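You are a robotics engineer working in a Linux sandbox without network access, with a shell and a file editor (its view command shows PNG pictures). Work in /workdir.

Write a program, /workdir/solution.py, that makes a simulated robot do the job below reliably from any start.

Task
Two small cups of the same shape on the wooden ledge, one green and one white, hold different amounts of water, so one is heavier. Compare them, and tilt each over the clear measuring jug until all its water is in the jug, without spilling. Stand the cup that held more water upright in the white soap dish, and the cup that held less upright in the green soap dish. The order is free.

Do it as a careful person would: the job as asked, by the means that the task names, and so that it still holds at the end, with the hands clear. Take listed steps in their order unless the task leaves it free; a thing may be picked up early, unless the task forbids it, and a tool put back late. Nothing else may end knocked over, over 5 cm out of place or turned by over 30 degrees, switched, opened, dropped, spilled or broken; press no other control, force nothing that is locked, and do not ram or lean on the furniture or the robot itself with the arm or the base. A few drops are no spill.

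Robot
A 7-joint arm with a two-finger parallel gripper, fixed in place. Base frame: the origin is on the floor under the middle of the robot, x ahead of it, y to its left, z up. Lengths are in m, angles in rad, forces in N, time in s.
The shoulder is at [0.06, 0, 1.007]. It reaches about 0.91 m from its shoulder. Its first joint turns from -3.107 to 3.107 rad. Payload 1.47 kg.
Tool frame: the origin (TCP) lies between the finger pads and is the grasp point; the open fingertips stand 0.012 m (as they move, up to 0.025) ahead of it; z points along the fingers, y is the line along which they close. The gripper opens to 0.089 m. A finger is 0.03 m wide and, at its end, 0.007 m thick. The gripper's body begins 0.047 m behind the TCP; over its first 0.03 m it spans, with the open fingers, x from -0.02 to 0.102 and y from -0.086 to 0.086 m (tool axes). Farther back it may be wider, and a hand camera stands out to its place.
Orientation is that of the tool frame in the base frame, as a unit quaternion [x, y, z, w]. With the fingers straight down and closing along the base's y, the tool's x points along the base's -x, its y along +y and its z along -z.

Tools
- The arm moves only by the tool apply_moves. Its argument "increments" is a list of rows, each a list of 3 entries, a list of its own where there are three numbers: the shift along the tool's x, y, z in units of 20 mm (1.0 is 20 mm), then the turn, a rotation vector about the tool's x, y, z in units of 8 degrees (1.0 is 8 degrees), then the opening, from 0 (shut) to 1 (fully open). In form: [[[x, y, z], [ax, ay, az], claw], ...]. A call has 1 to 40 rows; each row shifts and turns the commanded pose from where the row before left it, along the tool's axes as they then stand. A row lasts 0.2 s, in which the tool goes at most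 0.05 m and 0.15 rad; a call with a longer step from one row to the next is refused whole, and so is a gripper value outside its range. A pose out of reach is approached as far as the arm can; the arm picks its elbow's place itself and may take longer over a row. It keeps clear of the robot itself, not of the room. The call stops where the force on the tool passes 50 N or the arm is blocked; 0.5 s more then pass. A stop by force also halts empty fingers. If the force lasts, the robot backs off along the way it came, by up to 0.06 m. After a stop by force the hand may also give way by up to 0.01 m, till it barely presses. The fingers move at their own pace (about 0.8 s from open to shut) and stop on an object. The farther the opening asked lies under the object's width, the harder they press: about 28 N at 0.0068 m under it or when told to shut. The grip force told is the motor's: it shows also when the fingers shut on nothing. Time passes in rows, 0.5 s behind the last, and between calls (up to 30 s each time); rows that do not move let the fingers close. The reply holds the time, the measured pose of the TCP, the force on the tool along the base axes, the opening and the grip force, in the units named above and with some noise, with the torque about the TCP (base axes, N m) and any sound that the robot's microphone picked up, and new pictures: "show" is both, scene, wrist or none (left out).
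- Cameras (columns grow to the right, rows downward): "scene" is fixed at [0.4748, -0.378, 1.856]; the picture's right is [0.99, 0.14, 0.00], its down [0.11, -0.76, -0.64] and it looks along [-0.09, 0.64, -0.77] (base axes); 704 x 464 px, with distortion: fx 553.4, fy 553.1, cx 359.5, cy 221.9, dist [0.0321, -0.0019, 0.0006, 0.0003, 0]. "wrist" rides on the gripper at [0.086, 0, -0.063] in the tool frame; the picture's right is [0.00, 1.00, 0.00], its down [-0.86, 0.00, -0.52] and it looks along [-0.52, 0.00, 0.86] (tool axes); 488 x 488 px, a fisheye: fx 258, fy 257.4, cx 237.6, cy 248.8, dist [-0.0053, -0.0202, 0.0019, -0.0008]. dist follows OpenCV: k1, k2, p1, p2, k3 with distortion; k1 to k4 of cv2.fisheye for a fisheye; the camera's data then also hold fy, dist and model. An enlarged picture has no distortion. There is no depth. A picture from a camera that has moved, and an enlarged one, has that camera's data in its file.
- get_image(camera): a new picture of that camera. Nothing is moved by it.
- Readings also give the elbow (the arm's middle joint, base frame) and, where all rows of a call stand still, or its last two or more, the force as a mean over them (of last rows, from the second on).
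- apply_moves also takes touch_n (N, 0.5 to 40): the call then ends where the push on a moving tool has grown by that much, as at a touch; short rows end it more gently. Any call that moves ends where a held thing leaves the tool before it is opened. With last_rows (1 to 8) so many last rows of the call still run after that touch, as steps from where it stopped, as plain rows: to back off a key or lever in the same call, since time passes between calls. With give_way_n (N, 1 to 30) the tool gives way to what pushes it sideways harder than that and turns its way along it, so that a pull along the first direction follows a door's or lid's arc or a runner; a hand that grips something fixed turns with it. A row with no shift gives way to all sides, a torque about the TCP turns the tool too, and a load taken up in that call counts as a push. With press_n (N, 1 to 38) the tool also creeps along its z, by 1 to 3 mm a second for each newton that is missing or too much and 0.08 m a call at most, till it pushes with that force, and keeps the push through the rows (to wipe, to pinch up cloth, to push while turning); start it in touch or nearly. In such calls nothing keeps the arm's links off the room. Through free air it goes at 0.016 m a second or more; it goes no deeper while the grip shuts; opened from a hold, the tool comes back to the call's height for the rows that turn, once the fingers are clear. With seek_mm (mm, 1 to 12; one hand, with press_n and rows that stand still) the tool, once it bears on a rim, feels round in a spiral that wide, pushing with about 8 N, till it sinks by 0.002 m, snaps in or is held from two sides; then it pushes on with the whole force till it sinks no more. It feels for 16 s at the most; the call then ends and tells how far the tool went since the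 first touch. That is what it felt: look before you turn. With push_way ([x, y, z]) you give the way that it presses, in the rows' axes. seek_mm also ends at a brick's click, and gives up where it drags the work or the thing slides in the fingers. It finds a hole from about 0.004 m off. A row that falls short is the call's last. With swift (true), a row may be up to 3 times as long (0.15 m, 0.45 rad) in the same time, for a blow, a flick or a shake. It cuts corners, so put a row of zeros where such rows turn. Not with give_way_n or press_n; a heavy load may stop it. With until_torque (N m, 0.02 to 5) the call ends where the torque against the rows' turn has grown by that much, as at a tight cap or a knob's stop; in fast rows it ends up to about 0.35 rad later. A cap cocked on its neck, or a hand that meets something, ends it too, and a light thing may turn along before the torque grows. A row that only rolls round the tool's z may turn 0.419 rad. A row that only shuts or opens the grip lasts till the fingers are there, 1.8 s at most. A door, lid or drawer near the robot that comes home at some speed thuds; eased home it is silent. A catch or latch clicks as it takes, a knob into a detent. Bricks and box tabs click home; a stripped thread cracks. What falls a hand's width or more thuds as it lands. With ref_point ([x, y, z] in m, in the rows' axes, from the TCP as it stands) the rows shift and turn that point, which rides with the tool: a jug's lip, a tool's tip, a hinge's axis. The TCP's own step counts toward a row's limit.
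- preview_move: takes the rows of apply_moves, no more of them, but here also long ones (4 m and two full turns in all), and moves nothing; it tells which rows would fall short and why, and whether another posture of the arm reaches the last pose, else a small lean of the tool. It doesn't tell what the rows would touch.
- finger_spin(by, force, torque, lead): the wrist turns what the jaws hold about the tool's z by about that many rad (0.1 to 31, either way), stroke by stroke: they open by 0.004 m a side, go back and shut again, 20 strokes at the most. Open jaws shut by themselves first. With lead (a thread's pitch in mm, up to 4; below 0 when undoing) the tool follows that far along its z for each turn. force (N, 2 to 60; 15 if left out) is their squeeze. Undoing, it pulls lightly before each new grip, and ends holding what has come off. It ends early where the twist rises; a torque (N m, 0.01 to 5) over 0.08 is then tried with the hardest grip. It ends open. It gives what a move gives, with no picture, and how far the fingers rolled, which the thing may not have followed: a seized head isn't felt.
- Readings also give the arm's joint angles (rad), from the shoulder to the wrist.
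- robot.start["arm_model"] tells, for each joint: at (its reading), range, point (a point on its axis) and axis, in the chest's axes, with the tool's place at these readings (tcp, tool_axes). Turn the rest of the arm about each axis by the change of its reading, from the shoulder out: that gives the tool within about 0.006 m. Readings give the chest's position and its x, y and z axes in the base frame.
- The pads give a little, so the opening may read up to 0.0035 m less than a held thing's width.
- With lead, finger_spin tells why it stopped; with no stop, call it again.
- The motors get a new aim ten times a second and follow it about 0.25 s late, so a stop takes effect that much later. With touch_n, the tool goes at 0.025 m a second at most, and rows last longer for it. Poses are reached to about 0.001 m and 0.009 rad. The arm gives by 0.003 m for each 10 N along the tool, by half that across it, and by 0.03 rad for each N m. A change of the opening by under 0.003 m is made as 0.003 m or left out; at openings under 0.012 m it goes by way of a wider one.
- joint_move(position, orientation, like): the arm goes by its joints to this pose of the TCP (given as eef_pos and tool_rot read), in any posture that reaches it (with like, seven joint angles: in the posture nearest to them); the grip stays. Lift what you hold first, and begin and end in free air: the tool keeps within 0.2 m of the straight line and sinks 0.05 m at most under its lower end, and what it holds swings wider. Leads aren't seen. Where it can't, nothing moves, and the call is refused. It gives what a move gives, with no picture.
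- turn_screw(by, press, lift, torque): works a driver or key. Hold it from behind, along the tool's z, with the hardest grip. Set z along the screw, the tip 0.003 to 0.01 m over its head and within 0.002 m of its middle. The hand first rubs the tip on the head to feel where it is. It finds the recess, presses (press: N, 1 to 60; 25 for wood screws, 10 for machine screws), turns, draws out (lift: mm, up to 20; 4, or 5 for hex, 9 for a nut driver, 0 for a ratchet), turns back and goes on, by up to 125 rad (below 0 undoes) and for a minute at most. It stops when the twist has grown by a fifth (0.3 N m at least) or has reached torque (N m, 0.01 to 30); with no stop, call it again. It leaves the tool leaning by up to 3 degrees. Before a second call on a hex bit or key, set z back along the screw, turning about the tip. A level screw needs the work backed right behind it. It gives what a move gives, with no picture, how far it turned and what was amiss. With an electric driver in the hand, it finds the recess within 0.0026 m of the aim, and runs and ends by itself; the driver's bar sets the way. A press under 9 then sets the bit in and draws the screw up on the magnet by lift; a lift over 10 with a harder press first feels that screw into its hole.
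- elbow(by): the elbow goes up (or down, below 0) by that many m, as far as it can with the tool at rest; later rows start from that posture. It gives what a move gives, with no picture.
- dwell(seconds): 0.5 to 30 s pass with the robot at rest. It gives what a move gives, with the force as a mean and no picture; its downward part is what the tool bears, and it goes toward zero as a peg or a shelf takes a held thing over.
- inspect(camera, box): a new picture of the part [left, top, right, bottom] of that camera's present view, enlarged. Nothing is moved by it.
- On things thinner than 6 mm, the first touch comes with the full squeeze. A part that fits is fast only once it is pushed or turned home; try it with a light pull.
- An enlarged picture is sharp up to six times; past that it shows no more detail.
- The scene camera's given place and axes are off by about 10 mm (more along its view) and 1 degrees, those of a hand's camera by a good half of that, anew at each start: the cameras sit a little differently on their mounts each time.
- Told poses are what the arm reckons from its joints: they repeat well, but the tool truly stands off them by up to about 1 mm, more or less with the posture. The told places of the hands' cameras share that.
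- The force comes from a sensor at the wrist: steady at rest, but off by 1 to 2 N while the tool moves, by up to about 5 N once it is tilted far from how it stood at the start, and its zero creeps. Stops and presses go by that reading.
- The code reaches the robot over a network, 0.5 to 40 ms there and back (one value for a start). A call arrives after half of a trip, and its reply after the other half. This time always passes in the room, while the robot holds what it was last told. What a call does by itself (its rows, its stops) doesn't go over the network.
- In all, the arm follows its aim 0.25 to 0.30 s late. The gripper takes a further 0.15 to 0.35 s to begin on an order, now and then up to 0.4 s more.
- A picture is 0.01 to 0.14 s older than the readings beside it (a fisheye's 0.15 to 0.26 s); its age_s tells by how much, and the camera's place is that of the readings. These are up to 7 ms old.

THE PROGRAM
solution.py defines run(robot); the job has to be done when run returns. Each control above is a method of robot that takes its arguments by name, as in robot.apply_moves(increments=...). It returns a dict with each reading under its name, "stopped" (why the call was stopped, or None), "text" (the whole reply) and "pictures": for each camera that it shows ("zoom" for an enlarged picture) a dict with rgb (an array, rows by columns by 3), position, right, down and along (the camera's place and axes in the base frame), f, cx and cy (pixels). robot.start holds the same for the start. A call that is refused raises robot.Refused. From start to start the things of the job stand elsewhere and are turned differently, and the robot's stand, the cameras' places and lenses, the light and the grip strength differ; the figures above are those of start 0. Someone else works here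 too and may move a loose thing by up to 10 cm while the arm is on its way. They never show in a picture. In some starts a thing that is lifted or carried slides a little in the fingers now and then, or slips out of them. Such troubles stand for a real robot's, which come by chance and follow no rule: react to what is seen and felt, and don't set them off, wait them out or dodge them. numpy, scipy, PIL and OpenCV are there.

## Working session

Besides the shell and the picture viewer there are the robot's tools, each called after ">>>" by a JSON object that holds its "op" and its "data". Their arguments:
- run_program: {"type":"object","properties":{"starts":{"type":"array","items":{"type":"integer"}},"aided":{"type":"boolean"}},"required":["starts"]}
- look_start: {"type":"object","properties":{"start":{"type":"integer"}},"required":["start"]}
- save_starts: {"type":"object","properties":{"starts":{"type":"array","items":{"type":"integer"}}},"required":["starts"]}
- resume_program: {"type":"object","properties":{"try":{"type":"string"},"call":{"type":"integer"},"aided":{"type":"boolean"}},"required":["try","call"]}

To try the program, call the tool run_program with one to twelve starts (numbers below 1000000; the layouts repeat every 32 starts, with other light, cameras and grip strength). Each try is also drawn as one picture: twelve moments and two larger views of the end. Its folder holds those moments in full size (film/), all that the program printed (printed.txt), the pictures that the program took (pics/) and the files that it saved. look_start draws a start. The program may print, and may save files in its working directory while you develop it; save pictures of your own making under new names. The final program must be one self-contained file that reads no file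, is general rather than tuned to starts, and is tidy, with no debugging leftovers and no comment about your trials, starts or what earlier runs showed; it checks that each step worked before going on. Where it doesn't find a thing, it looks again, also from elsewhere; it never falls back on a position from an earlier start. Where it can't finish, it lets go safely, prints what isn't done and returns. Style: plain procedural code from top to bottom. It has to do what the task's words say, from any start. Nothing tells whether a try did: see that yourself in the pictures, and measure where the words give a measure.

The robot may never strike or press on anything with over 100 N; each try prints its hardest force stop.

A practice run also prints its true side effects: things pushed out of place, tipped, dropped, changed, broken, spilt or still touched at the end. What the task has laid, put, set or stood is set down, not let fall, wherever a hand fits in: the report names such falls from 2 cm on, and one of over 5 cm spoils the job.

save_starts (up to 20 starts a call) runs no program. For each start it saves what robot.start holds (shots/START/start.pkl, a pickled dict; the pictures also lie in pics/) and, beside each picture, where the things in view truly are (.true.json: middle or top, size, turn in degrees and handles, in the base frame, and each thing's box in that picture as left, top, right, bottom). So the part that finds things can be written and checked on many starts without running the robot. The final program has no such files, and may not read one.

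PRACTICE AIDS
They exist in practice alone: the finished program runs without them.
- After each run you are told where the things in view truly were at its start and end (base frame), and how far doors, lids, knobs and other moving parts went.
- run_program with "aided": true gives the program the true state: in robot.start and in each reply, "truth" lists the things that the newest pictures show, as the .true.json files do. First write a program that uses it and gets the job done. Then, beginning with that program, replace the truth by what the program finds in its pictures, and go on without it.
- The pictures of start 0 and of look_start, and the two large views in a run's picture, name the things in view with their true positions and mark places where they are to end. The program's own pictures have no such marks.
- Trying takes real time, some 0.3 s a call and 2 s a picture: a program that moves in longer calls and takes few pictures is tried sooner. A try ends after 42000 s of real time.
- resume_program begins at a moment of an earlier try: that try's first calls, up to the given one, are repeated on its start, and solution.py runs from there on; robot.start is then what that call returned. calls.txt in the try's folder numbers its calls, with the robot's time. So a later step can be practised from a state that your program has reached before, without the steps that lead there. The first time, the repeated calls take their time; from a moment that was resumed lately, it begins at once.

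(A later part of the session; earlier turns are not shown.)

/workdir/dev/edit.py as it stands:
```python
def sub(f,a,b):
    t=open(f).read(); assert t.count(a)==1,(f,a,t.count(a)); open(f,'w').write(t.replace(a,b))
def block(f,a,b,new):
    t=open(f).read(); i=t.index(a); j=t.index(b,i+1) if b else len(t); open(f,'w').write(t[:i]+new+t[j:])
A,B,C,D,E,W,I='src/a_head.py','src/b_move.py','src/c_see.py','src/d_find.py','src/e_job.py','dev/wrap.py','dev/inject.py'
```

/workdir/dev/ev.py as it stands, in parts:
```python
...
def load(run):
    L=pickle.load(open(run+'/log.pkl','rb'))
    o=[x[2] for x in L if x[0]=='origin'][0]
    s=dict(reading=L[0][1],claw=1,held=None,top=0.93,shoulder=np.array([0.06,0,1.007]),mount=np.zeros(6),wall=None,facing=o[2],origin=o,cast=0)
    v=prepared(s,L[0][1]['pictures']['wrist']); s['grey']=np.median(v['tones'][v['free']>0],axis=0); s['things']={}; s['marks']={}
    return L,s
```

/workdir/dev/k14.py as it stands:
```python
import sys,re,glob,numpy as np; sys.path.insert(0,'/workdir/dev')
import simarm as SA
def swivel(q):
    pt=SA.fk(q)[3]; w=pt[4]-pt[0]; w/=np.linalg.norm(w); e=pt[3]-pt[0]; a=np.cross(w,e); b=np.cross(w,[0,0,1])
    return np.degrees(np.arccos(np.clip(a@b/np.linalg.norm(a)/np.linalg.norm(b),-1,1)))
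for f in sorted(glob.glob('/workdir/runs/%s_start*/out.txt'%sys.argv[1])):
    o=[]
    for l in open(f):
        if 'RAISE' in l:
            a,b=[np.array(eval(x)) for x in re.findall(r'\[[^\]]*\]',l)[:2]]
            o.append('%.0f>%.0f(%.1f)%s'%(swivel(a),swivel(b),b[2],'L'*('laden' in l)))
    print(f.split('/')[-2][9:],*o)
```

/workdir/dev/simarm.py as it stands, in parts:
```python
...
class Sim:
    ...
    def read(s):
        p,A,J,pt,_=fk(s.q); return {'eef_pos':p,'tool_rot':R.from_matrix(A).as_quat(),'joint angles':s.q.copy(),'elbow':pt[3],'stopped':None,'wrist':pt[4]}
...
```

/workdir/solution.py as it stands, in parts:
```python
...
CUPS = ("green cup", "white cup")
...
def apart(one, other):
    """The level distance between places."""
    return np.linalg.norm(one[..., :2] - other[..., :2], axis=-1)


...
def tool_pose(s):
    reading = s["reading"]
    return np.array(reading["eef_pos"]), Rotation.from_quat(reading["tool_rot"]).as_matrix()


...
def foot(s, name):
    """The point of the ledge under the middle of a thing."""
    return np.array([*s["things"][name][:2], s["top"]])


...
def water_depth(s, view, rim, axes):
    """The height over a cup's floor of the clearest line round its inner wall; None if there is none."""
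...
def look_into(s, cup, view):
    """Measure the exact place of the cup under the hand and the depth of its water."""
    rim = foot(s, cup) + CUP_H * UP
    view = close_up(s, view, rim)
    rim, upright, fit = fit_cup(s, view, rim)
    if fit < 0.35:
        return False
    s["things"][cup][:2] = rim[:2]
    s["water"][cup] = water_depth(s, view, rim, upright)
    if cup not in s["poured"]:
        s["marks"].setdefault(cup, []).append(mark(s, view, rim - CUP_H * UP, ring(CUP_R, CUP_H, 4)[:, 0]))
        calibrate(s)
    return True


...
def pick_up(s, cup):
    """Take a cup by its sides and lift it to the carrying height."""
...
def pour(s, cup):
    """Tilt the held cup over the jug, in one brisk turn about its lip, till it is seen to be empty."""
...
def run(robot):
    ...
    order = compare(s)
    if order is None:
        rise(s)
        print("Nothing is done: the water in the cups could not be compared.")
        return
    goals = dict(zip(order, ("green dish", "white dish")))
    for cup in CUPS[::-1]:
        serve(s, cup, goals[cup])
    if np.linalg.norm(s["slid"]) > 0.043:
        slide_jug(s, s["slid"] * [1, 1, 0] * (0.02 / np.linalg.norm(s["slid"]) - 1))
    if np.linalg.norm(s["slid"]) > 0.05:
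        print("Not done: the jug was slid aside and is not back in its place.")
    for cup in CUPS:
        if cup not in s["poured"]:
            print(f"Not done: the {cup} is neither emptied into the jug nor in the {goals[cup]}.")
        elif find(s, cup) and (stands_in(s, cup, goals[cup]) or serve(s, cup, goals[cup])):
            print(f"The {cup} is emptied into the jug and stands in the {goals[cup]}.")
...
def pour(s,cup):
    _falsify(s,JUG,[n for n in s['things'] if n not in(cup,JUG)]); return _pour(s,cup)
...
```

>>> {"op": "run_program", "data": {"starts": [98,104,99,111,114,105]}}

```text
start 98: the program ran to its end; ended at 409 s after 218 calls; force stops 0; side effects: none; picture: runs/024_start98/film.png
truly, at the start (base frame, m): candle cup middle [0.506, 0.079, 0.956], turned 31.0 degrees; measuring jug middle [0.422, 0.195, 1.002], turned 31.0 degrees; soap dish middle [0.595, 0.041, 0.941], turned 45.0 degrees; candle cup middle [0.301, 0.259, 0.956], turned -134.0 degrees; soap dish middle [0.252, 0.458, 0.941], turned -73.0 degrees; toilet roll middle [0.079, 0.497, 1.172], turned -25.0 degrees; toilet roll middle [0.081, 0.524, 1.075], turned 25.0 degrees; air freshener can middle [0.171, 0.571, 1.075], turned 105.0 degrees
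truly, at the end (base frame, m): candle cup middle [0.251, 0.458, 0.96], turned 26.0 degrees; measuring jug middle [0.422, 0.195, 1.002], turned 31.0 degrees; soap dish middle [0.595, 0.041, 0.941], turned 45.0 degrees; candle cup middle [0.597, 0.039, 0.96], turned -113.0 degrees; soap dish middle [0.252, 0.458, 0.941], turned -73.0 degrees; beige face flannel middle [0.723, -0.08, 0.933], its own corners [[0.852, -0.088, 0.933], [0.735, 0.046, 0.933], [0.601, -0.07, 0.933], [0.717, -0.203, 0.933]], 100% lying open
green cup: 29 mm of water, white cup: 15 mm of water
The green cup is emptied into the jug and stands in the green dish.
The white cup is emptied into the jug and stands in the white dish.

start 104: the program ran to its end; ended at 423 s after 218 calls; force stops 0; side effects: none; picture: runs/024_start104/film.png
truly, at the start (base frame, m): candle cup middle [0.364, -0.346, 0.956], turned -102.0 degrees; measuring jug middle [0.476, -0.252, 1.002], turned -46.0 degrees; soap dish middle [0.276, -0.431, 0.941], turned -45.0 degrees; candle cup middle [0.624, -0.196, 0.956], turned -55.0 degrees; soap dish middle [0.653, -0.027, 0.941], turned 74.0 degrees; toilet roll middle [0.732, 0.086, 1.172], turned -115.0 degrees
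truly, at the end (base frame, m): candle cup middle [0.653, -0.026, 0.96], turned -90.0 degrees; measuring jug middle [0.476, -0.252, 1.002], turned -46.0 degrees; soap dish middle [0.276, -0.431, 0.941], turned -45.0 degrees; candle cup middle [0.275, -0.431, 0.96], turned -41.0 degrees; soap dish middle [0.653, -0.027, 0.941], turned 74.0 degrees; beige face flannel middle [0.168, -0.547, 0.933], its own corners [[0.16, -0.675, 0.933], [0.294, -0.558, 0.933], [0.177, -0.424, 0.933], [0.044, -0.54, 0.933]], 100% lying open
green cup: 24 mm of water, white cup: 16 mm of water
The green cup is emptied into the jug and stands in the green dish.
The white cup is emptied into the jug and stands in the white dish.

start 99: the program ran to its end; ended at 455 s after 234 calls; force stops 0; side effects: none; picture: runs/024_start99/film.png
truly, at the start (base frame, m): candle cup middle [0.588, 0.201, 0.956], turned -157.0 degrees; measuring jug middle [0.456, 0.265, 1.002], turned 135.0 degrees; soap dish middle [0.643, 0.064, 0.941], turned 45.0 degrees; candle cup middle [0.365, 0.372, 0.956], turned -151.0 degrees; soap dish middle [0.21, 0.412, 0.941], turned 132.0 degrees; toilet roll middle [0.127, 0.52, 1.172], turned -25.0 degrees; toilet roll middle [0.13, 0.547, 1.075], turned 25.0 degrees; air freshener can middle [0.219, 0.593, 1.075], turned 105.0 degrees
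truly, at the end (base frame, m): candle cup middle [0.209, 0.415, 0.96], turned -121.0 degrees; measuring jug middle [0.452, 0.315, 1.002], turned 133.0 degrees; soap dish middle [0.643, 0.064, 0.941], turned 45.0 degrees; candle cup middle [0.645, 0.063, 0.96], turned -136.0 degrees; soap dish middle [0.21, 0.412, 0.941], turned 132.0 degrees; beige face flannel middle [0.759, -0.044, 0.933], its own corners [[0.887, -0.052, 0.933], [0.771, 0.081, 0.933], [0.636, -0.035, 0.933], [0.753, -0.168, 0.933]], 100% lying open
green cup: 28 mm of water, white cup: 16 mm of water
The green cup is emptied into the jug and stands in the green dish.
The white cup is emptied into the jug and stands in the white dish.

start 111: the program ran to its end; ended at 440 s after 219 calls; force stops 0; side effects: none; picture: runs/024_start111/film.png
truly, at the start (base frame, m): candle cup middle [0.664, 0.278, 0.956], turned -169.0 degrees; measuring jug middle [0.513, 0.348, 1.002], turned 47.0 degrees; soap dish middle [0.746, 0.17, 0.941], turned 71.0 degrees; candle cup middle [0.465, 0.496, 0.956], turned 92.0 degrees; soap dish middle [0.303, 0.515, 0.941], turned -169.0 degrees; toilet roll middle [0.186, 0.602, 1.172], turned -25.0 degrees; toilet roll middle [0.189, 0.629, 1.075], turned 25.0 degrees; white hand towel middle [-0.022, 0.721, 1.317], its own corners [[-0.066, 0.668, 1.156], [-0.047, 0.676, 0.986], [-0.074, 0.799, 1.305], [-0.017, 0.721, 1.695]], 10% lying open
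truly, at the end (base frame, m): candle cup middle [0.302, 0.515, 0.96], turned -162.0 degrees; measuring jug middle [0.54, 0.33, 1.002], turned 45.0 degrees; soap dish middle [0.746, 0.17, 0.941], turned 71.0 degrees; candle cup middle [0.746, 0.17, 0.96], turned 104.0 degrees; soap dish middle [0.303, 0.515, 0.941], turned -169.0 degrees; beige face flannel middle [0.83, 0.027, 0.933], its own corners [[0.958, 0.019, 0.933], [0.841, 0.152, 0.933], [0.707, 0.036, 0.933], [0.823, -0.097, 0.933]], 100% lying open
green cup: 28 mm of water, white cup: 16 mm of water
The green cup is emptied into the jug and stands in the green dish.
The white cup is emptied into the jug and stands in the white dish.

start 114: the program ran to its end; ended at 400 s after 209 calls; force stops 0; side effects: none; picture: runs/024_start114/film.png
truly, at the start (base frame, m): candle cup middle [0.491, 0.144, 0.956], turned -105.0 degrees; measuring jug middle [0.428, 0.293, 1.002], turned -154.0 degrees; soap dish middle [0.608, 0.099, 0.941], turned 45.0 degrees; candle cup middle [0.311, 0.417, 0.956], turned -72.0 degrees; soap dish middle [0.202, 0.455, 0.941], turned -137.0 degrees; toilet roll middle [0.091, 0.555, 1.172], turned -25.0 degrees
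truly, at the end (base frame, m): candle cup middle [0.201, 0.457, 0.96], turned -39.0 degrees; measuring jug middle [0.428, 0.293, 1.002], turned -154.0 degrees; soap dish middle [0.607, 0.099, 0.941], turned 49.0 degrees; candle cup middle [0.607, 0.1, 0.96], turned -94.0 degrees; soap dish middle [0.202, 0.455, 0.941], turned -137.0 degrees; beige face flannel middle [0.723, -0.009, 0.933], its own corners [[0.852, -0.017, 0.933], [0.735, 0.117, 0.933], [0.601, 0.0, 0.933], [0.717, -0.133, 0.933]], 100% lying open
green cup: 25 mm of water, white cup: 18 mm of water
The green cup is emptied into the jug and stands in the green dish.
The white cup is emptied into the jug and stands in the white dish.

start 105: the program ran to its end; ended at 513 s after 278 calls; force stops 0; side effects: none; picture: runs/024_start105/film.png
truly, at the start (base frame, m): candle cup middle [0.585, 0.169, 0.956], turned 148.0 degrees; measuring jug middle [0.429, 0.237, 1.002], turned 148.0 degrees; soap dish middle [0.649, 0.095, 0.941], turned -143.0 degrees; candle cup middle [0.344, 0.397, 0.956], turned -89.0 degrees; soap dish middle [0.229, 0.438, 0.941], turned 24.0 degrees
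truly, at the end (base frame, m): candle cup middle [0.229, 0.438, 0.96], turned -163.0 degrees; measuring jug middle [0.413, 0.263, 1.002], turned 142.0 degrees; soap dish middle [0.649, 0.095, 0.941], turned -143.0 degrees; candle cup middle [0.649, 0.096, 0.96], turned 21.0 degrees; soap dish middle [0.229, 0.438, 0.941], turned 24.0 degrees; beige face flannel middle [0.759, -0.044, 0.933], its own corners [[0.887, -0.052, 0.933], [0.771, 0.081, 0.933], [0.636, -0.035, 0.933], [0.753, -0.168, 0.933]], 100% lying open
green cup: 28 mm of water, white cup: 16 mm of water
The green cup is emptied into the jug and stands in the green dish.
The white cup is emptied into the jug and stands in the white dish.
```

```bash
cd /workdir && cat src/*.py > solution.py; python3 dev/sum.py 024 40 | grep -v "INJECT\|still_there" | cut -c1-230; python3 dev/k14.py 024 | cut -c1-420; grep -n -A14 "put_in (white" runs/024_start114/out.txt | cut -c1-190 | grep -v RAISE;  grep -A4 "> set_down (white" runs/024_start114/out.txt | cut -c1-190
```

```text
024_start98 fits {'cup': 0.77, 'jug': 0.67, 'dish': 0.82} rim 0.626 room 0.0139 pitch 44 44 44 45 45 45 44 45 45 44 45 44 depth 14 14 14 -0 -0 -0 29 29 29 -1 -0 -0 touch 11.9 11.6 unw 25
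      < jug_gone ({}) True
024_start99 fits {'cup': 0.7, 'jug': 0.85, 'dish': 0.83} rim 0.5419 room 0.0053 pitch 44 44 44 45 45 45 45 44 46 46 45 45 depth 17 16 16 -1 -0 -1 28 28 28 -1 -0 -0 touch 11.8 11.2 unw 14
      < jug_gone ({}) True
      > slide_jug ([-0.025  0.025  0.   ]) t 99.5
      < slide_jug  True
024_start104 fits {'cup': 0.73, 'jug': 0.74, 'dish': 0.83} rim 0.5937 room 0.0086 pitch 44 44 44 45 45 45 45 45 45 44 45 45 depth 17 16 16 -0 -0 -2 24 24 24 -0 -0 -0 touch 11.4 11.8 unw 19
024_start105 fits {'cup': 0.73, 'dish': 0.84, 'jug': 0.77} rim 0.5434 room -0.0122 pitch 44 44 44 45 46 47 47 45 45 45 45 45 46 depth 16 16 16 16 -1 -0 -0 28 28 28 -0 -0 0 touch 11.4 12. unw 26
      > slide_jug ([-0.025  0.025  0.   ]) t 53.0
      < slide_jug  True
      > slide_jug ([-0.025  0.025  0.   ]) t 81.2
      < slide_jug  True
      < jug_gone ({}) True
      > slide_jug ([ 0.025 -0.025 -0.   ]) t 144.7
      < slide_jug  True
024_start111 fits {'cup': 0.71, 'jug': 0.68, 'dish': 0.83} rim 0.5963 room -0.0023 pitch 44 44 45 48 48 49 46 44 46 45 45 49 depth 17 16 16 0 0 -1 28 28 28 -0 -0 -2 touch 11.5 11.5 unw 0
      < jug_gone ({}) True
      > slide_jug ([-0.025  0.025  0.   ]) t 266.9
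      < slide_jug  True
024_start114 fits {'cup': 0.73, 'jug': 0.89, 'dish': 0.83} rim 0.5051 room 0.0186 pitch 45 45 45 45 45 51 45 47 46 48 49 46 depth 17 16 16 -0 -0 -0 25 25 25 0 2 2 touch 13. 11.5 unw 15
104 26>9(-0.1) 22>12(-0.2) 26>19(-0.4) 16>5(-0.4) 20>20(0.4) 17>11(0.3) 21>17(0.7) 15>15(1.2) 22>10(0.4) 16>8(0.4)L 42>6(-0.2) 42>17(0.3) 29>22(0.5) 24>15(0.4) 26>19(-0.3) 36>16(-0.4) 17>9(-0.3) 15>15(-0.3) 19>19(-0.6)
105 18>18(-0.2) 18>18(-0.2) 17>7(0.1) 18>18(-0.4) 19>9(-0.2) 23>14(0.2) 19>10(0.2) 19>19(-0.3) 17>17(0.7)L 19>2(0.1)L 23>18(-0.5) 33>10(-0.5) 18>2(0.0) 31>2(-0.0) 22>15(-0.4) 30>23(-0.7) 18>3(0.1)L 23>17(-0.3) 42>18(-0.3) 40>9(-0.1) 21>7(-0.1) 19>10(0.1) 25>19(0.4) 27>20(0.3) 23>6(0.1) 19>19(-0.5)
111
114 28>11(0.2) 20>14(0.4) 22>16(0.5)L 16>16(0.3) 20>7(0.1) 15>15(0.4) 18>10(-0.4) 19>13(0.2)L 29>14(0.4)L 17>9(0.2) 29>0(0.0) 19>4(-0.1) 17>17(-0.3) 29>21(0.3) 27>16(0.3)
98 17>5(-0.1) 31>6(0.1) 39>11(0.1) 41>7(-0.1) 19>19(0.1) 49>22(0.2) 40>19(0.3) 19>4(0.1)L 22>16(-0.4) 23>18(-0.5) 20>14(-0.8) 17>7(-0.2) 21>6(0.1) 23>11(0.1) 22>9(0.2) 31>25(-0.3) 38>16(-0.3) 19>12(-0.5) 20>12(-0.4) 19>11(-0.4) 30>16(0.4) 18>8(-0.1) 19>4(-0.1) 29>3(0.1) 20>12(0.3)
99 29>13(0.3) 18>4(0.1)L 21>17(-0.8) 19>12(-0.7) 20>12(0.5)L 21>10(0.3)L 40>16(-0.2) 38>24(-0.4) 32>3(-0.1) 30>15(0.3) 32>27(0.3) 38>27(0.3) 27>14(0.2) 20>5(-0.1)
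67:   > put_in (white cup,white dish) t 184.2
68-     < freest_yaw ([0.632 0.075 0.932],0.791,0.8,white cup) (0.2667,0.05228) yaw -30 room 0.0523
69-       < fit_cup ({},[0.632 0.075 1.035],0.4189,0) ([0.632 0.074 1.035],,0.5803) 
70-       < water_depth ({},[0.632 0.074 1.035],) -0.0005 
71-     < check_grip (white cup) ({},-0.0005) held [ 3.9 -4.6] 45.4
72-     < still_there ({},white dish) False ([0.631 0.078 0.911],0.4761,0.19444445)
75-     < find (white dish) True (white dish)[0.608 0.099 0.796]
77-     < find (clear jug) True (clear jug)[0.44  0.301 3.592]
78-     < freest_yaw ([0.608 0.099 0.932],0.7931,0.8,white cup) (0.2667,0.02918) yaw -30 room 0.0292
79-       < fit_cup ({},[0.608 0.099 1.034],0.4189,0) ([0.604 0.098 1.043],,0.6185) 
80-       < water_depth ({},[0.604 0.098 1.043],) -0.0005 
81-     < check_grip (white cup) ({},-0.0005) held [  7.1 -13.1] 51.7
     > set_down (white cup,[0.608 0.099 0.932]) t 232.6
       SHORT 238.6 [-0.1 -0.4 13. ] stopped in row 12: the force on the tool changed by as much as was asked; the commanded po 0.0548 [-1.2, 0.3, 0.2] 
       < set_claw (0.8) None [0.0707, 0.1, [-0.1, -0.1, 3.3]]
     < set_down  True 
   < put_in  True 
```

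```bash
cd /workdir && python3 - <<'E'
exec(open('dev/edit.py').read())
sub(E,'''    s["water"][cup] = water_depth(s, view, rim, upright)
''','''    before, depth = s["water"].get(cup), water_depth(s, view, rim, upright)
    if None not in (before, depth) and depth < before - 0.002:
        print(f"The {cup} holds less water than before: some seems to be spilt.")
    s["water"][cup] = depth
''')
sub(E,'''    if np.linalg.norm(s["slid"]) > 0.043:''','''    if s["held"] is None and np.linalg.norm(s["slid"]) > 0.043:''')
E
cat src/*.py > solution.py
python3 - <<'E'
import ast,re
t=open('/workdir/solution.py').read(); tr=ast.parse(t)
print(len(t.splitlines()),'lines; longest',max(map(len,t.splitlines())),'; trailing ws',len(re.findall(r' +\n',t)), repr(t[-30:]))
loads={n.id for n in ast.walk(tr) if isinstance(n,ast.Name) and isinstance(n.ctx,ast.Load)}
for n in tr.body:
    if isinstance(n,ast.FunctionDef):
        if n.name not in loads: print('unused fn',n.name)
        l={x.id for x in ast.walk(n) if isinstance(x,ast.Name) and isinstance(x.ctx,ast.Load)}
        st={x.id for x in ast.walk(n) if isinstance(x,ast.Name) and isinstance(x.ctx,ast.Store)}|{a.arg for a in n.args.args}
        if st-l-{'_'}: print(n.name,'unused',st-l-{'_'})
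    elif isinstance(n,ast.Assign):
        for x in ast.walk(n):
            if isinstance(x,ast.Name) and isinstance(x.ctx,ast.Store) and x.id not in loads: print('unused const',x.id)
import builtins
defs={n.id for n in ast.walk(tr) if isinstance(n,ast.Name) and isinstance(n.ctx,ast.Store)}|{n.name for n in ast.walk(tr) if isinstance(n,ast.FunctionDef)}|{n.arg for n in ast.walk(tr) if isinstance(n,ast.arg)}
print('undefined',loads-defs-set(dir(builtins)))
E
cat src/*.py dev/wrap.py > solution.py
```

```text
987 lines; longest 117 ; trailing ws 0 ' stand in the {goals[cup]}.")\n'
unused fn run
undefined {'ndimage', 'np', 'Rotation', 'cv2', 'optimize'}
```

>>> {"op": "run_program", "data": {"starts": [130,132,133,135,137,144,145,146,134,142,143,136]}}

```text
start 130: the program ran to its end; ended at 256 s after 127 calls; force stops 0; side effects: none; picture: runs/025_start130/film.png
truly, at the start (base frame, m): candle cup middle [0.506, 0.079, 0.956], turned 31.0 degrees; measuring jug middle [0.422, 0.195, 1.002], turned 31.0 degrees; soap dish middle [0.595, 0.041, 0.941], turned 45.0 degrees; candle cup middle [0.301, 0.259, 0.956], turned -134.0 degrees; soap dish middle [0.252, 0.458, 0.941], turned -73.0 degrees; toilet roll middle [0.079, 0.497, 1.172], turned -25.0 degrees; toilet roll middle [0.081, 0.524, 1.075], turned 25.0 degrees; air freshener can middle [0.171, 0.571, 1.075], turned 105.0 degrees
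truly, at the end (base frame, m): candle cup middle [0.595, 0.041, 0.96], turned -35.0 degrees; measuring jug middle [0.422, 0.195, 1.002], turned 31.0 degrees; soap dish middle [0.595, 0.041, 0.941], turned 45.0 degrees; candle cup middle [0.252, 0.457, 0.96], turned -64.0 degrees; soap dish middle [0.252, 0.458, 0.941], turned -73.0 degrees; toilet roll middle [0.079, 0.497, 1.172], turned -25.0 degrees; air freshener can middle [0.171, 0.571, 1.075], turned 105.0 degrees; toilet roll middle [0.081, 0.524, 1.075], turned 25.0 degrees; toilet roll middle [0.069, 0.53, 0.978], turned -15.0 degrees; tall pillar candle middle [0.089, 0.644, 1.025], turned 45.0 degrees
green cup: 26 mm of water, white cup: 16 mm of water
The green cup is emptied into the jug and stands in the white dish.
The white cup is emptied into the jug and stands in the green dish.

start 132: the program ran to its end; ended at 261 s after 128 calls; force stops 0; side effects: none; picture: runs/025_start132/film.png
truly, at the start (base frame, m): candle cup middle [0.552, 0.127, 0.956], turned 45.0 degrees; measuring jug middle [0.465, 0.254, 1.002], turned 157.0 degrees; soap dish middle [0.643, 0.064, 0.941], turned 45.0 degrees; candle cup middle [0.351, 0.379, 0.956], turned 12.0 degrees; soap dish middle [0.269, 0.438, 0.941], turned 45.0 degrees; toilet roll middle [0.127, 0.52, 1.172], turned -25.0 degrees; toilet roll middle [0.13, 0.547, 1.075], turned 25.0 degrees; air freshener can middle [0.219, 0.593, 1.075], turned 105.0 degrees; white hand towel middle [-0.092, 0.65, 1.317], its own corners [[-0.137, 0.597, 1.156], [-0.118, 0.605, 0.986], [-0.145, 0.728, 1.305], [-0.087, 0.65, 1.695]], 10% lying open; toilet roll middle [0.117, 0.552, 0.978], turned -15.0 degrees
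truly, at the end (base frame, m): candle cup middle [0.642, 0.064, 0.96], turned -30.0 degrees; measuring jug middle [0.465, 0.254, 1.002], turned 157.0 degrees; soap dish middle [0.643, 0.064, 0.941], turned 45.0 degrees; candle cup middle [0.269, 0.438, 0.96], turned 72.0 degrees; soap dish middle [0.269, 0.438, 0.941], turned 45.0 degrees; toilet roll middle [0.127, 0.52, 1.172], turned -25.0 degrees; toilet roll middle [0.13, 0.547, 1.075], turned 25.0 degrees; air freshener can middle [0.219, 0.593, 1.075], turned 105.0 degrees; toilet roll middle [0.117, 0.552, 0.978], turned -15.0 degrees; tall pillar candle middle [0.137, 0.667, 1.025], turned 45.0 degrees
green cup: 24 mm of water, white cup: 15 mm of water
The green cup is emptied into the jug and stands in the white dish.
The white cup is emptied into the jug and stands in the green dish.

start 133: the program ran to its end; ended at 260 s after 127 calls; force stops 0; side effects: none; picture: runs/025_start133/film.png
truly, at the start (base frame, m): candle cup middle [0.415, -0.379, 0.956], turned -124.0 degrees; measuring jug middle [0.486, -0.252, 1.002], turned 153.0 degrees; soap dish middle [0.29, -0.438, 0.941], turned 105.0 degrees; candle cup middle [0.654, -0.167, 0.956], turned 153.0 degrees; soap dish middle [0.647, -0.013, 0.941], turned 126.0 degrees
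truly, at the end (base frame, m): candle cup middle [0.288, -0.437, 0.96], turned -156.0 degrees; measuring jug middle [0.486, -0.252, 1.002], turned 153.0 degrees; soap dish middle [0.29, -0.438, 0.941], turned 105.0 degrees; candle cup middle [0.644, -0.017, 0.96], turned -146.0 degrees; soap dish middle [0.647, -0.013, 0.941], turned 126.0 degrees; toilet roll middle [0.732, 0.086, 1.172], turned -115.0 degrees; toilet roll middle [0.759, 0.083, 1.075], turned -65.0 degrees; air freshener can middle [0.805, -0.006, 1.075], turned 15.0 degrees; toilet roll middle [0.764, 0.096, 0.978], turned -105.0 degrees; tall pillar candle middle [0.879, 0.076, 1.025], turned -45.0 degrees
green cup: 26 mm of water, white cup: 16 mm of water
The green cup is emptied into the jug and stands in the white dish.
The white cup is emptied into the jug and stands in the green dish.

start 135: the program ran to its end; ended at 277 s after 137 calls; force stops 0; side effects: none; picture: runs/025_start135/film.png
truly, at the start (base frame, m): candle cup middle [0.605, 0.191, 0.956], turned -93.0 degrees; measuring jug middle [0.457, 0.247, 1.002], turned 67.0 degrees; soap dish middle [0.639, 0.06, 0.941], turned 68.0 degrees; candle cup middle [0.304, 0.361, 0.956], turned -6.0 degrees; soap dish middle [0.274, 0.483, 0.941], turned -150.0 degrees; toilet roll middle [0.117, 0.529, 1.172], turned -25.0 degrees; toilet roll middle [0.12, 0.556, 1.075], turned 25.0 degrees; air freshener can middle [0.209, 0.602, 1.075], turned 105.0 degrees
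truly, at the end (base frame, m): candle cup middle [0.64, 0.06, 0.96], turned -151.0 degrees; measuring jug middle [0.457, 0.247, 1.002], turned 67.0 degrees; soap dish middle [0.639, 0.06, 0.941], turned 68.0 degrees; candle cup middle [0.275, 0.484, 0.96], turned 9.0 degrees; soap dish middle [0.274, 0.483, 0.941], turned -150.0 degrees; toilet roll middle [0.117, 0.529, 1.172], turned -25.0 degrees; air freshener can middle [0.209, 0.602, 1.075], turned 105.0 degrees; toilet roll middle [0.12, 0.556, 1.075], turned 25.0 degrees; toilet roll middle [0.108, 0.561, 0.978], turned -15.0 degrees; tall pillar candle middle [0.127, 0.676, 1.025], turned 45.0 degrees
green cup: 28 mm of water, white cup: 16 mm of water
The green cup is no longer in the fingers.
The green cup is emptied into the jug and stands in the white dish.
The white cup is emptied into the jug and stands in the green dish.

start 137: the program ran to its end; ended at 263 s after 132 calls; force stops 0; side effects: none; picture: runs/025_start137/film.png
truly, at the start (base frame, m): candle cup middle [0.585, 0.169, 0.956], turned 148.0 degrees; measuring jug middle [0.429, 0.237, 1.002], turned 148.0 degrees; soap dish middle [0.649, 0.095, 0.941], turned -143.0 degrees; candle cup middle [0.344, 0.397, 0.956], turned -89.0 degrees; soap dish middle [0.229, 0.438, 0.941], turned 24.0 degrees
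truly, at the end (base frame, m): candle cup middle [0.649, 0.095, 0.96], turned 90.0 degrees; measuring jug middle [0.429, 0.237, 1.002], turned 148.0 degrees; soap dish middle [0.649, 0.095, 0.941], turned -143.0 degrees; candle cup middle [0.23, 0.439, 0.96], turned -24.0 degrees; soap dish middle [0.229, 0.438, 0.941], turned 24.0 degrees; toilet roll middle [0.115, 0.532, 1.172], turned -25.0 degrees; toilet roll middle [0.117, 0.559, 1.075], turned 25.0 degrees; air freshener can middle [0.207, 0.605, 1.075], turned 105.0 degrees; toilet roll middle [0.105, 0.564, 0.978], turned -15.0 degrees; tall pillar candle middle [0.125, 0.679, 1.025], turned 45.0 degrees
green cup: 26 mm of water, white cup: 14 mm of water
The green cup is emptied into the jug and stands in the white dish.
The white cup is emptied into the jug and stands in the green dish.

start 144: the program ran to its end; ended at 262 s after 130 calls; force stops 0; side effects: none; picture: runs/025_start144/film.png
truly, at the start (base frame, m): candle cup middle [0.576, 0.148, 0.956], turned -18.0 degrees; measuring jug middle [0.467, 0.288, 1.002], turned 36.0 degrees; soap dish middle [0.71, 0.137, 0.941], turned 35.0 degrees; candle cup middle [0.364, 0.386, 0.956], turned 45.0 degrees; soap dish middle [0.262, 0.5, 0.941], turned 66.0 degrees
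truly, at the end (base frame, m): candle cup middle [0.71, 0.137, 0.96], turned -32.0 degrees; measuring jug middle [0.467, 0.288, 1.002], turned 36.0 degrees; soap dish middle [0.71, 0.137, 0.941], turned 35.0 degrees; candle cup middle [0.263, 0.5, 0.96], turned 173.0 degrees; soap dish middle [0.262, 0.5, 0.941], turned 66.0 degrees; toilet roll middle [0.151, 0.566, 1.172], turned -25.0 degrees; toilet roll middle [0.154, 0.593, 1.075], turned 25.0 degrees; air freshener can middle [0.243, 0.64, 1.075], turned 105.0 degrees; toilet roll middle [0.141, 0.599, 0.978], turned -15.0 degrees; tall pillar candle middle [0.161, 0.713, 1.025], turned 45.0 degrees
green cup: 23 mm of water, white cup: 14 mm of water
The green cup is emptied into the jug and stands in the white dish.
The white cup is emptied into the jug and stands in the green dish.

start 145: the program ran to its end; ended at 259 s after 128 calls; force stops 0; side effects: none; picture: runs/025_start145/film.png
truly, at the start (base frame, m): candle cup middle [0.585, 0.187, 0.956], turned 135.0 degrees; measuring jug middle [0.426, 0.283, 1.002], turned -143.0 degrees; soap dish middle [0.598, 0.051, 0.941], turned -131.0 degrees; candle cup middle [0.334, 0.383, 0.956], turned -26.0 degrees; soap dish middle [0.253, 0.464, 0.941], turned 70.0 degrees; toilet roll middle [0.127, 0.52, 1.172], turned -25.0 degrees; toilet roll middle [0.13, 0.547, 1.075], turned 25.0 degrees; white hand towel middle [-0.092, 0.65, 1.317], its own corners [[-0.137, 0.597, 1.156], [-0.118, 0.605, 0.986], [-0.145, 0.728, 1.305], [-0.087, 0.65, 1.695]], 10% lying open; air freshener can middle [0.219, 0.593, 1.075], turned 105.0 degrees; toilet roll middle [0.117, 0.552, 0.978], turned -15.0 degrees
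truly, at the end (base frame, m): candle cup middle [0.601, 0.053, 0.96], turned 75.0 degrees; measuring jug middle [0.426, 0.283, 1.002], turned -143.0 degrees; soap dish middle [0.598, 0.051, 0.941], turned -131.0 degrees; candle cup middle [0.253, 0.464, 0.96], turned 86.0 degrees; soap dish middle [0.253, 0.464, 0.941], turned 70.0 degrees; toilet roll middle [0.127, 0.52, 1.172], turned -25.0 degrees; toilet roll middle [0.13, 0.547, 1.075], turned 25.0 degrees; air freshener can middle [0.219, 0.593, 1.075], turned 105.0 degrees; toilet roll middle [0.117, 0.552, 0.978], turned -15.0 degrees; tall pillar candle middle [0.137, 0.667, 1.025], turned 45.0 degrees; white hand towel middle [-0.092, 0.65, 1.317], its own corners [[-0.137, 0.597, 1.156], [-0.118, 0.605, 0.986], [-0.145, 0.728, 1.305], [-0.087, 0.65, 1.695]], 10% lying open
green cup: 28 mm of water, white cup: 14 mm of water
The green cup is emptied into the jug and stands in the white dish.
The white cup is emptied into the jug and stands in the green dish.

start 146: the program ran to its end; ended at 241 s after 123 calls; force stops 0; side effects: candle cup tipped; spilled 25 ml or g; candle cup was dropped, not set down; something was spilt; picture: runs/025_start146/film.png
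truly, at the start (base frame, m): candle cup middle [0.491, 0.143, 0.956], turned -105.0 degrees; measuring jug middle [0.428, 0.293, 1.002], turned -154.0 degrees; soap dish middle [0.608, 0.099, 0.941], turned 45.0 degrees; candle cup middle [0.311, 0.417, 0.956], turned -72.0 degrees; soap dish middle [0.202, 0.455, 0.941], turned -137.0 degrees; toilet roll middle [0.091, 0.555, 1.172], turned -25.0 degrees; toilet roll middle [0.094, 0.582, 1.075], turned 25.0 degrees; white hand towel middle [-0.128, 0.685, 1.317], its own corners [[-0.172, 0.633, 1.156], [-0.153, 0.641, 0.986], [-0.18, 0.764, 1.305], [-0.122, 0.685, 1.695]], 10% lying open; air freshener can middle [0.183, 0.629, 1.075], turned 105.0 degrees; toilet roll middle [0.081, 0.588, 0.978], turned -15.0 degrees
truly, at the end (base frame, m): candle cup middle [0.61, 0.1, 0.96], turned -161.0 degrees; measuring jug middle [0.428, 0.293, 1.002], turned -154.0 degrees; soap dish middle [0.608, 0.099, 0.941], turned 45.0 degrees; candle cup middle [0.32, 0.421, 0.957], turned -35.0 degrees; soap dish middle [0.202, 0.455, 0.941], turned -137.0 degrees; beige face flannel middle [0.723, -0.009, 0.933], its own corners [[0.852, -0.017, 0.933], [0.735, 0.116, 0.933], [0.601, 0.0, 0.933], [0.717, -0.133, 0.933]], 100% lying open
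green cup: 24 mm of water, white cup: 14 mm of water
The white cup is no longer in the fingers.
The white cup was not found.
The green cup is no longer in the fingers.
The green cup is emptied into the jug and stands in the white dish.
Not done: the white cup is neither emptied into the jug nor in the green dish.

start 134: the program ran to its end; ended at 255 s after 123 calls; force stops 0; side effects: none; picture: runs/025_start134/film.png
truly, at the start (base frame, m): candle cup middle [0.56, 0.153, 0.956], turned -141.0 degrees; measuring jug middle [0.514, 0.308, 1.002], turned 141.0 degrees; soap dish middle [0.639, 0.09, 0.941], turned 48.0 degrees; candle cup middle [0.427, 0.431, 0.956], turned -34.0 degrees; soap dish middle [0.283, 0.472, 0.941], turned -142.0 degrees
truly, at the end (base frame, m): candle cup middle [0.639, 0.09, 0.96], turned 179.0 degrees; measuring jug middle [0.514, 0.308, 1.002], turned 141.0 degrees; soap dish middle [0.639, 0.09, 0.941], turned 48.0 degrees; candle cup middle [0.282, 0.469, 0.96], turned 25.0 degrees; soap dish middle [0.283, 0.472, 0.941], turned -142.0 degrees; toilet roll middle [0.162, 0.555, 1.172], turned -25.0 degrees; toilet roll middle [0.165, 0.582, 1.075], turned 25.0 degrees; air freshener can middle [0.254, 0.629, 1.075], turned 105.0 degrees; toilet roll middle [0.152, 0.588, 0.978], turned -15.0 degrees; tall pillar candle middle [0.172, 0.702, 1.025], turned 45.0 degrees
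green cup: 24 mm of water, white cup: 16 mm of water
The green cup is emptied into the jug and stands in the white dish.
The white cup is emptied into the jug and stands in the green dish.

start 142: the program ran to its end; ended at 254 s after 122 calls; force stops 0; side effects: none; picture: runs/025_start142/film.png
truly, at the start (base frame, m): candle cup middle [0.554, 0.144, 0.956], turned -28.0 degrees; measuring jug middle [0.492, 0.3, 1.002], turned 135.0 degrees; soap dish middle [0.692, 0.119, 0.941], turned -163.0 degrees; candle cup middle [0.403, 0.416, 0.956], turned 86.0 degrees; soap dish middle [0.299, 0.53, 0.941], turned -125.0 degrees; toilet roll middle [0.162, 0.555, 1.172], turned -25.0 degrees; toilet roll middle [0.165, 0.582, 1.075], turned 25.0 degrees
truly, at the end (base frame, m): candle cup middle [0.689, 0.118, 0.96], turned -51.0 degrees; measuring jug middle [0.492, 0.3, 1.002], turned 135.0 degrees; soap dish middle [0.692, 0.119, 0.941], turned -163.0 degrees; candle cup middle [0.3, 0.528, 0.96], turned -168.0 degrees; soap dish middle [0.299, 0.53, 0.941], turned -124.0 degrees; toilet roll middle [0.162, 0.555, 1.172], turned -25.0 degrees; air freshener can middle [0.254, 0.629, 1.075], turned 105.0 degrees; toilet roll middle [0.165, 0.582, 1.075], turned 25.0 degrees; toilet roll middle [0.152, 0.588, 0.978], turned -15.0 degrees; tall pillar candle middle [0.172, 0.702, 1.025], turned 45.0 degrees
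green cup: 30 mm of water, white cup: 16 mm of water
The green cup is emptied into the jug and stands in the white dish.
The white cup is emptied into the jug and stands in the green dish.

start 143: the program ran to its end; ended at 288 s after 140 calls; force stops 0; side effects: none; picture: runs/025_start143/film.png
truly, at the start (base frame, m): candle cup middle [0.664, 0.278, 0.956], turned -169.0 degrees; measuring jug middle [0.513, 0.348, 1.002], turned 47.0 degrees; soap dish middle [0.746, 0.17, 0.941], turned 71.0 degrees; candle cup middle [0.465, 0.496, 0.956], turned 92.0 degrees; soap dish middle [0.303, 0.515, 0.941], turned -169.0 degrees
truly, at the end (base frame, m): candle cup middle [0.745, 0.169, 0.96], turned 173.0 degrees; measuring jug middle [0.513, 0.348, 1.002], turned 47.0 degrees; soap dish middle [0.746, 0.17, 0.941], turned 71.0 degrees; candle cup middle [0.303, 0.513, 0.96], turned 146.0 degrees; soap dish middle [0.303, 0.515, 0.941], turned -169.0 degrees; toilet roll middle [0.186, 0.602, 1.172], turned -25.0 degrees; toilet roll middle [0.189, 0.629, 1.075], turned 25.0 degrees; air freshener can middle [0.278, 0.675, 1.075], turned 105.0 degrees; toilet roll middle [0.176, 0.634, 0.978], turned -15.0 degrees; tall pillar candle middle [0.196, 0.749, 1.025], turned 45.0 degrees
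green cup: 23 mm of water, white cup: 13 mm of water
The white cup is no longer in the fingers.
The green cup is emptied into the jug and stands in the white dish.
The white cup is emptied into the jug and stands in the green dish.

start 136: the program ran to its end; ended at 259 s after 128 calls; force stops 0; side effects: none; picture: runs/025_start136/film.png
truly, at the start (base frame, m): candle cup middle [0.364, -0.346, 0.956], turned -102.0 degrees; measuring jug middle [0.476, -0.252, 1.002], turned -46.0 degrees; soap dish middle [0.276, -0.431, 0.941], turned -45.0 degrees; candle cup middle [0.624, -0.196, 0.956], turned -55.0 degrees; soap dish middle [0.653, -0.027, 0.941], turned 74.0 degrees
truly, at the end (base frame, m): candle cup middle [0.276, -0.432, 0.96], turned -169.0 degrees; measuring jug middle [0.476, -0.252, 1.002], turned -46.0 degrees; soap dish middle [0.276, -0.431, 0.941], turned -45.0 degrees; candle cup middle [0.652, -0.027, 0.96], turned 9.0 degrees; soap dish middle [0.653, -0.027, 0.941], turned 74.0 degrees; toilet roll middle [0.732, 0.086, 1.172], turned -115.0 degrees; toilet roll middle [0.759, 0.083, 1.075], turned -65.0 degrees; air freshener can middle [0.805, -0.006, 1.075], turned 15.0 degrees; toilet roll middle [0.764, 0.096, 0.978], turned -105.0 degrees; tall pillar candle middle [0.879, 0.076, 1.025], turned -45.0 degrees
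green cup: 31 mm of water, white cup: 14 mm of water
The green cup is emptied into the jug and stands in the white dish.
The white cup is emptied into the jug and stands in the green dish.
```

```bash
cd /workdir && cat src/*.py > solution.py; python3 dev/sum.py 025 10 | cut -c1-200; for k in 135 143 146; do grep -B2 -A1 "held thing left" runs/025_start$k/out.txt | cut -c1-200; done
```

```text
025_start130 fits {'cup': 0.77, 'jug': 0.65, 'dish': 0.81} rim 0.5861 room 0.0197 pitch 43 43 44 45 45 45 45 45 depth 16 16 -1 None 26 25 -2 -0 touch 11.4 11.5 unw 9
025_start132 fits {'cup': 0.77, 'jug': 0.73, 'dish': 0.83} rim 0.6243 room 0.0204 pitch 44 44 44 44 45 45 44 44 depth 15 15 -1 -0 24 24 0 -1 touch 11.4 11.4 unw 8
025_start133 fits {'cup': 0.66, 'jug': 0.75, 'dish': 0.81} rim 0.5632 room 0.0079 pitch 43 44 45 45 45 44 45 45 depth 16 16 -1 -0 26 26 -1 -0 touch 11.5 11.5 unw 8
025_start134 fits {'cup': 0.72, 'jug': 0.78, 'dish': 0.81} rim 0.643 room 0.0108 pitch 44 44 45 45 44 44 45 44 depth 15 16 -0 0 24 24 -1 -1 touch 11.7 11.7 unw 3
025_start135 fits {'cup': 0.78, 'jug': 0.65, 'dish': 0.82} rim 0.5666 room 0.0156 pitch 44 44 46 46 45 48 48 57 depth 16 16 -1 -0 28 28 None None touch 11.2 14.7 unw 4
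      SHORT 176.8 [   5.1    4.6 -123.4] stopped in row 7: the held thing left the tool; the commanded pose is now the measured one 0.0449 [-0.1, 0.0, 0.5]
      < pick_up  False
025_start136 fits {'cup': 0.66, 'jug': 0.7, 'dish': 0.82} rim 0.6315 room 0.0079 pitch 44 44 45 45 45 45 45 45 depth 14 13 -1 -0 30 30 -1 -1 touch 11.5 11.5 unw 10
025_start137 fits {'cup': 0.78, 'jug': 0.72, 'dish': 0.84} rim 0.6018 room 0.0195 pitch 44 44 45 45 45 45 44 44 depth 14 14 -1 -0 26 26 0 0 touch 10.7 10.8 unw 10
025_start142 fits {'cup': 0.78, 'jug': 0.85, 'dish': 0.8} rim 0.5853 room 0.0134 pitch 44 44 45 44 44 45 45 45 depth 16 16 -0 -0 30 30 -1 -0 touch 11.3 11.4 unw 5
025_start143 fits {'cup': 0.7, 'jug': 0.76, 'dish': 0.83} rim 0.5556 room 0.0075 pitch 44 44 45 52 45 46 47 47 depth 14 13 -0 None 22 22 0 -0 touch 14.5 12.2 unw 2
      SHORT 98.6 [   7.1    7.6 -115.4] stopped in row 8: the held thing left the tool; the commanded pose is now the measured one 0.044 [-0.3, 0.3, -0.4]
      < pick_up  False
025_start144 fits {'cup': 0.77, 'jug': 0.79, 'dish': 0.81} rim 0.5627 room 0.0198 pitch 45 45 46 46 44 45 45 47 depth 14 14 -0 0 22 22 -1 0 touch 12. 11.8 unw 7
025_start145 fits {'cup': 0.76, 'jug': 0.74, 'dish': 0.81} rim 0.5639 room 0.0201 pitch 44 44 45 45 45 47 47 47 depth 14 14 -0 0 28 28 -2 0 touch 11.4 11.5 unw 8
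025_start146 fits {'cup': 0.71, 'jug': 0.67, 'dish': 0.83} rim 0.6381 room 0.0201 pitch 45 46 45 45 depth 22 23 -1 -0 touch 11.8 unw 9
      SHORT 100.6 [ -1.2   0.1 -37.8] stopped in row 14: the held thing left the tool; the commanded pose is now the measured on 0.0449 [0.1, 0.2, 0.5]
      < pick_up  False
      < serve  False
      SHORT 146.8 [  -0.     0.1 -104.5] stopped in row 9: the held thing left the tool; the commanded pose is now the measured one 0.0449 [-0.4, 0.9, 0.1]
      < pick_up  False
     < still_there ({},green cup) True ([0.607 0.192 0.   ],0.8215,0.9375)
     < set_claw (0.5) None [0.0568, 19.8, [0.3, 0.2, 0.6]]
     SHORT 176.8 [   5.1    4.6 -123.4] stopped in row 7: the held thing left the tool; the commanded pose is now the measured one 0.0449 [-0.1, 0.0, 0.5] 
   < pick_up  False 
     < still_there ({},white cup) True ([0.468 0.497 0.   ],0.7977,0.8958333)
     < set_claw (0.5) None [0.0592, 27.8, [-0.7, 1.0, 1.0]]
     SHORT 98.6 [   7.1    7.6 -115.4] stopped in row 8: the held thing left the tool; the commanded pose is now the measured one 0.044 [-0.3, 0.3, -0.4] 
   < pick_up  False 
     < still_there ({},white cup) True ([0.312 0.418 0.   ],0.806,0.9060872)
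     < set_claw (0.5) None [0.0548, 25.7, [0.0, 0.3, 0.6]]
     SHORT 100.6 [ -1.2   0.1 -37.8] stopped in row 14: the held thing left the tool; the commanded pose is now the measured on 0.0449 [0.1, 0.2, 0.5] 
   < pick_up  False 
--
     < still_there ({},green cup) True ([0.493 0.145 0.   ],0.8414,0.9078776)
     < set_claw (0.5) None [0.0592, 28.0, [-0.6, 0.2, 0.7]]
     SHORT 146.8 [  -0.     0.1 -104.5] stopped in row 9: the held thing left the tool; the commanded pose is now the measured one 0.0449 [-0.4, 0.9, 0.1] 
   < pick_up  False 
```

View /workdir/runs/025_start146/film.png

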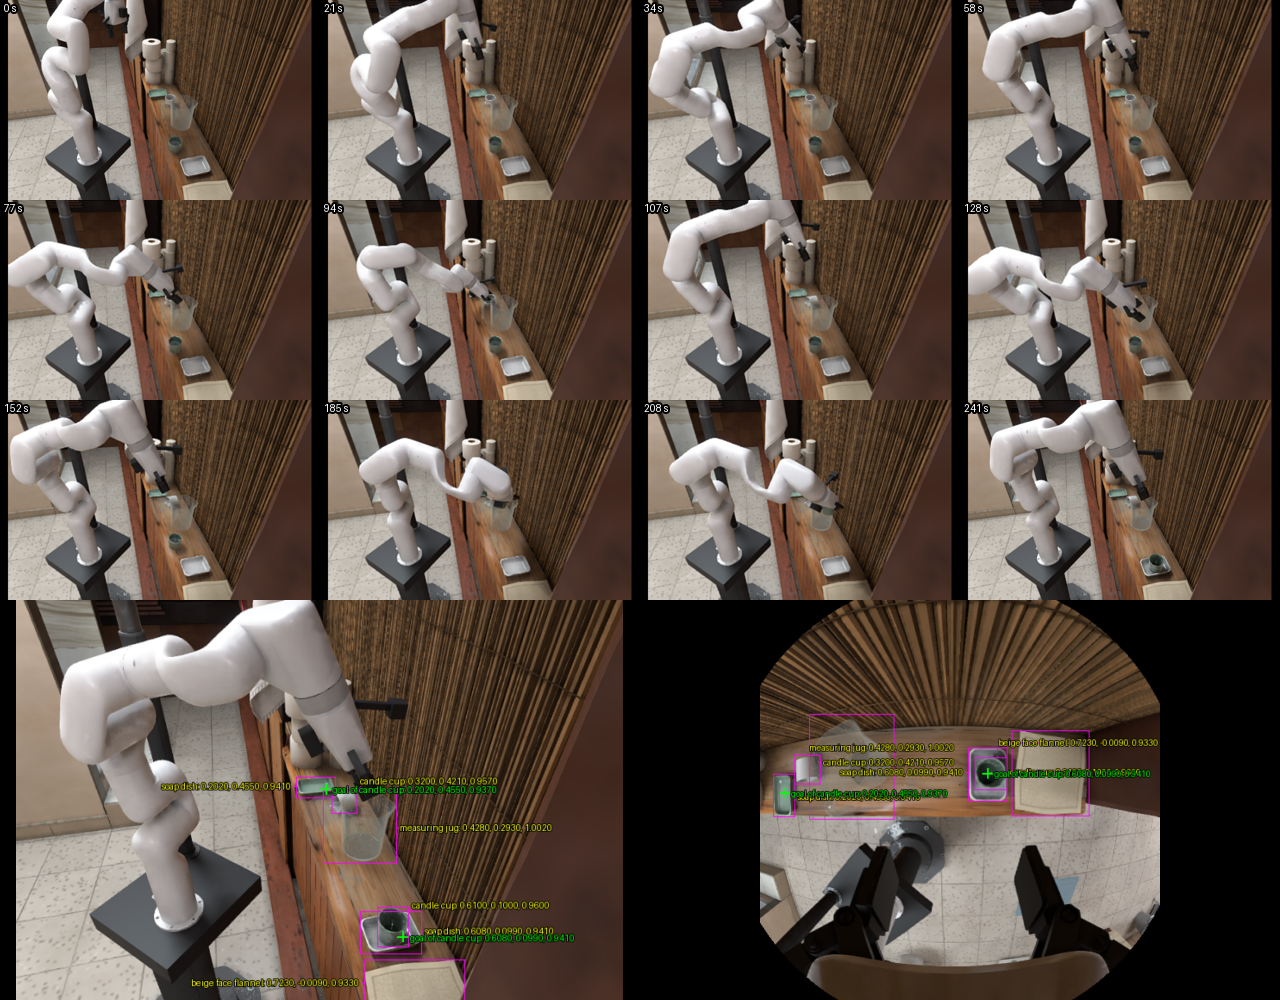

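```bash
cd /workdir && sed -n 40,56p runs/025_start146/calls.txt | tr '\n' ';'; grep -n "> pick_up" runs/025_start146/out.txt; cat > dev/res.py <<'E'

def run(robot):
    L=pickle.load(open('/workdir/runs/%s/log.pkl'%TRY,'rb'))
    s=[st for _,st,_ in L if st['reading']['time']<=robot.start['time']+0.3][-1]
    nxt=[st for _,st,_ in L if st['reading']['time']>robot.start['time']+0.3][0]
    s=dict(nxt,robot=robot,reading=robot.start,marks={},poured=set())
    del L
    cup=min(CUPS,key=lambda c:apart(foot(s,c),tool_pose(s)[0]))
    try: test(s,cup)
    except Exception: traceback.print_exc()
    print(''.join(l[:150]+'\n' for l in open('out.txt').read().splitlines() if any(k in l for k in('SHORT','check_grip','set_claw','< pick','< pour'))))
def test(s,cup):
    pick_up(s,cup) and pour(s,cup)
E
(cat src/*.py dev/wrap.py dev/res.py; echo "TRY='025_start146'") > solution.py
```

```text
40 90.8 s apply_moves;41 93.8 s apply_moves;42 94.5 s apply_moves;43 96.2 s apply_moves;44 97.5 s apply_moves;45 100.6 s apply_moves;46 102.2 s apply_moves;47 104.6 s apply_moves;48 105.3 s apply_moves;49 107.2 s apply_moves;50 107.9 s apply_moves;51 110.2 s apply_moves;52 111.0 s elbow;53 111.8 s apply_moves;54 113.8 s apply_moves;55 115.8 s apply_moves;56 116.5 s apply_moves;29:   > pick_up (white cup) t 89.2
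38:   > pick_up (green cup) t 121.3
54:   > pick_up (green cup) t 154.7
```

>>> {"op": "resume_program", "data": {"try": "025_start146", "call": 39, "aided": true}}

```text
start 146: the program ran to its end; ended at 100 s after 6 calls; force stops 0; side effects: spilled 12 ml or g; something was spilt; picture: runs/026_start146/film.png
truly, at the start (base frame, m): candle cup middle [0.491, 0.143, 0.956], turned -105.0 degrees; measuring jug middle [0.428, 0.293, 1.002], turned -154.0 degrees; soap dish middle [0.608, 0.099, 0.941], turned 45.0 degrees; candle cup middle [0.311, 0.417, 0.956], turned -72.0 degrees; soap dish middle [0.202, 0.455, 0.941], turned -137.0 degrees; toilet roll middle [0.091, 0.555, 1.172], turned -25.0 degrees; toilet roll middle [0.094, 0.582, 1.075], turned 25.0 degrees; white hand towel middle [-0.128, 0.685, 1.317], its own corners [[-0.172, 0.633, 1.156], [-0.153, 0.641, 0.986], [-0.18, 0.764, 1.305], [-0.122, 0.685, 1.695]], 10% lying open; air freshener can middle [0.183, 0.629, 1.075], turned 105.0 degrees; toilet roll middle [0.081, 0.588, 0.978], turned -15.0 degrees
truly, at the end (base frame, m): candle cup middle [0.491, 0.143, 0.956], turned -105.0 degrees; measuring jug middle [0.428, 0.293, 1.002], turned -154.0 degrees; soap dish middle [0.608, 0.099, 0.941], turned 45.0 degrees; candle cup middle [0.336, 0.423, 0.958], turned -102.0 degrees; soap dish middle [0.202, 0.455, 0.941], turned -137.0 degrees; air freshener can middle [0.183, 0.629, 1.075], turned 105.0 degrees; toilet roll middle [0.091, 0.555, 1.172], turned -25.0 degrees; toilet roll middle [0.094, 0.582, 1.075], turned 25.0 degrees; toilet roll middle [0.081, 0.588, 0.978], turned -15.0 degrees; tall pillar candle middle [0.101, 0.702, 1.025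], turned 45.0 degrees
The white cup is no longer in the fingers.
   < set_claw (0.5) None [0.0548, 28.3, [-0.2, 0.7, 0.9]]
   SHORT 99.9 [ -0.6  -1.  -36.5] stopped in row 14: the held thing left the tool; the commanded pose is now the measured on 0.0439 [-0.2, 0.3, 0.2] 
 < pick_up  False
```

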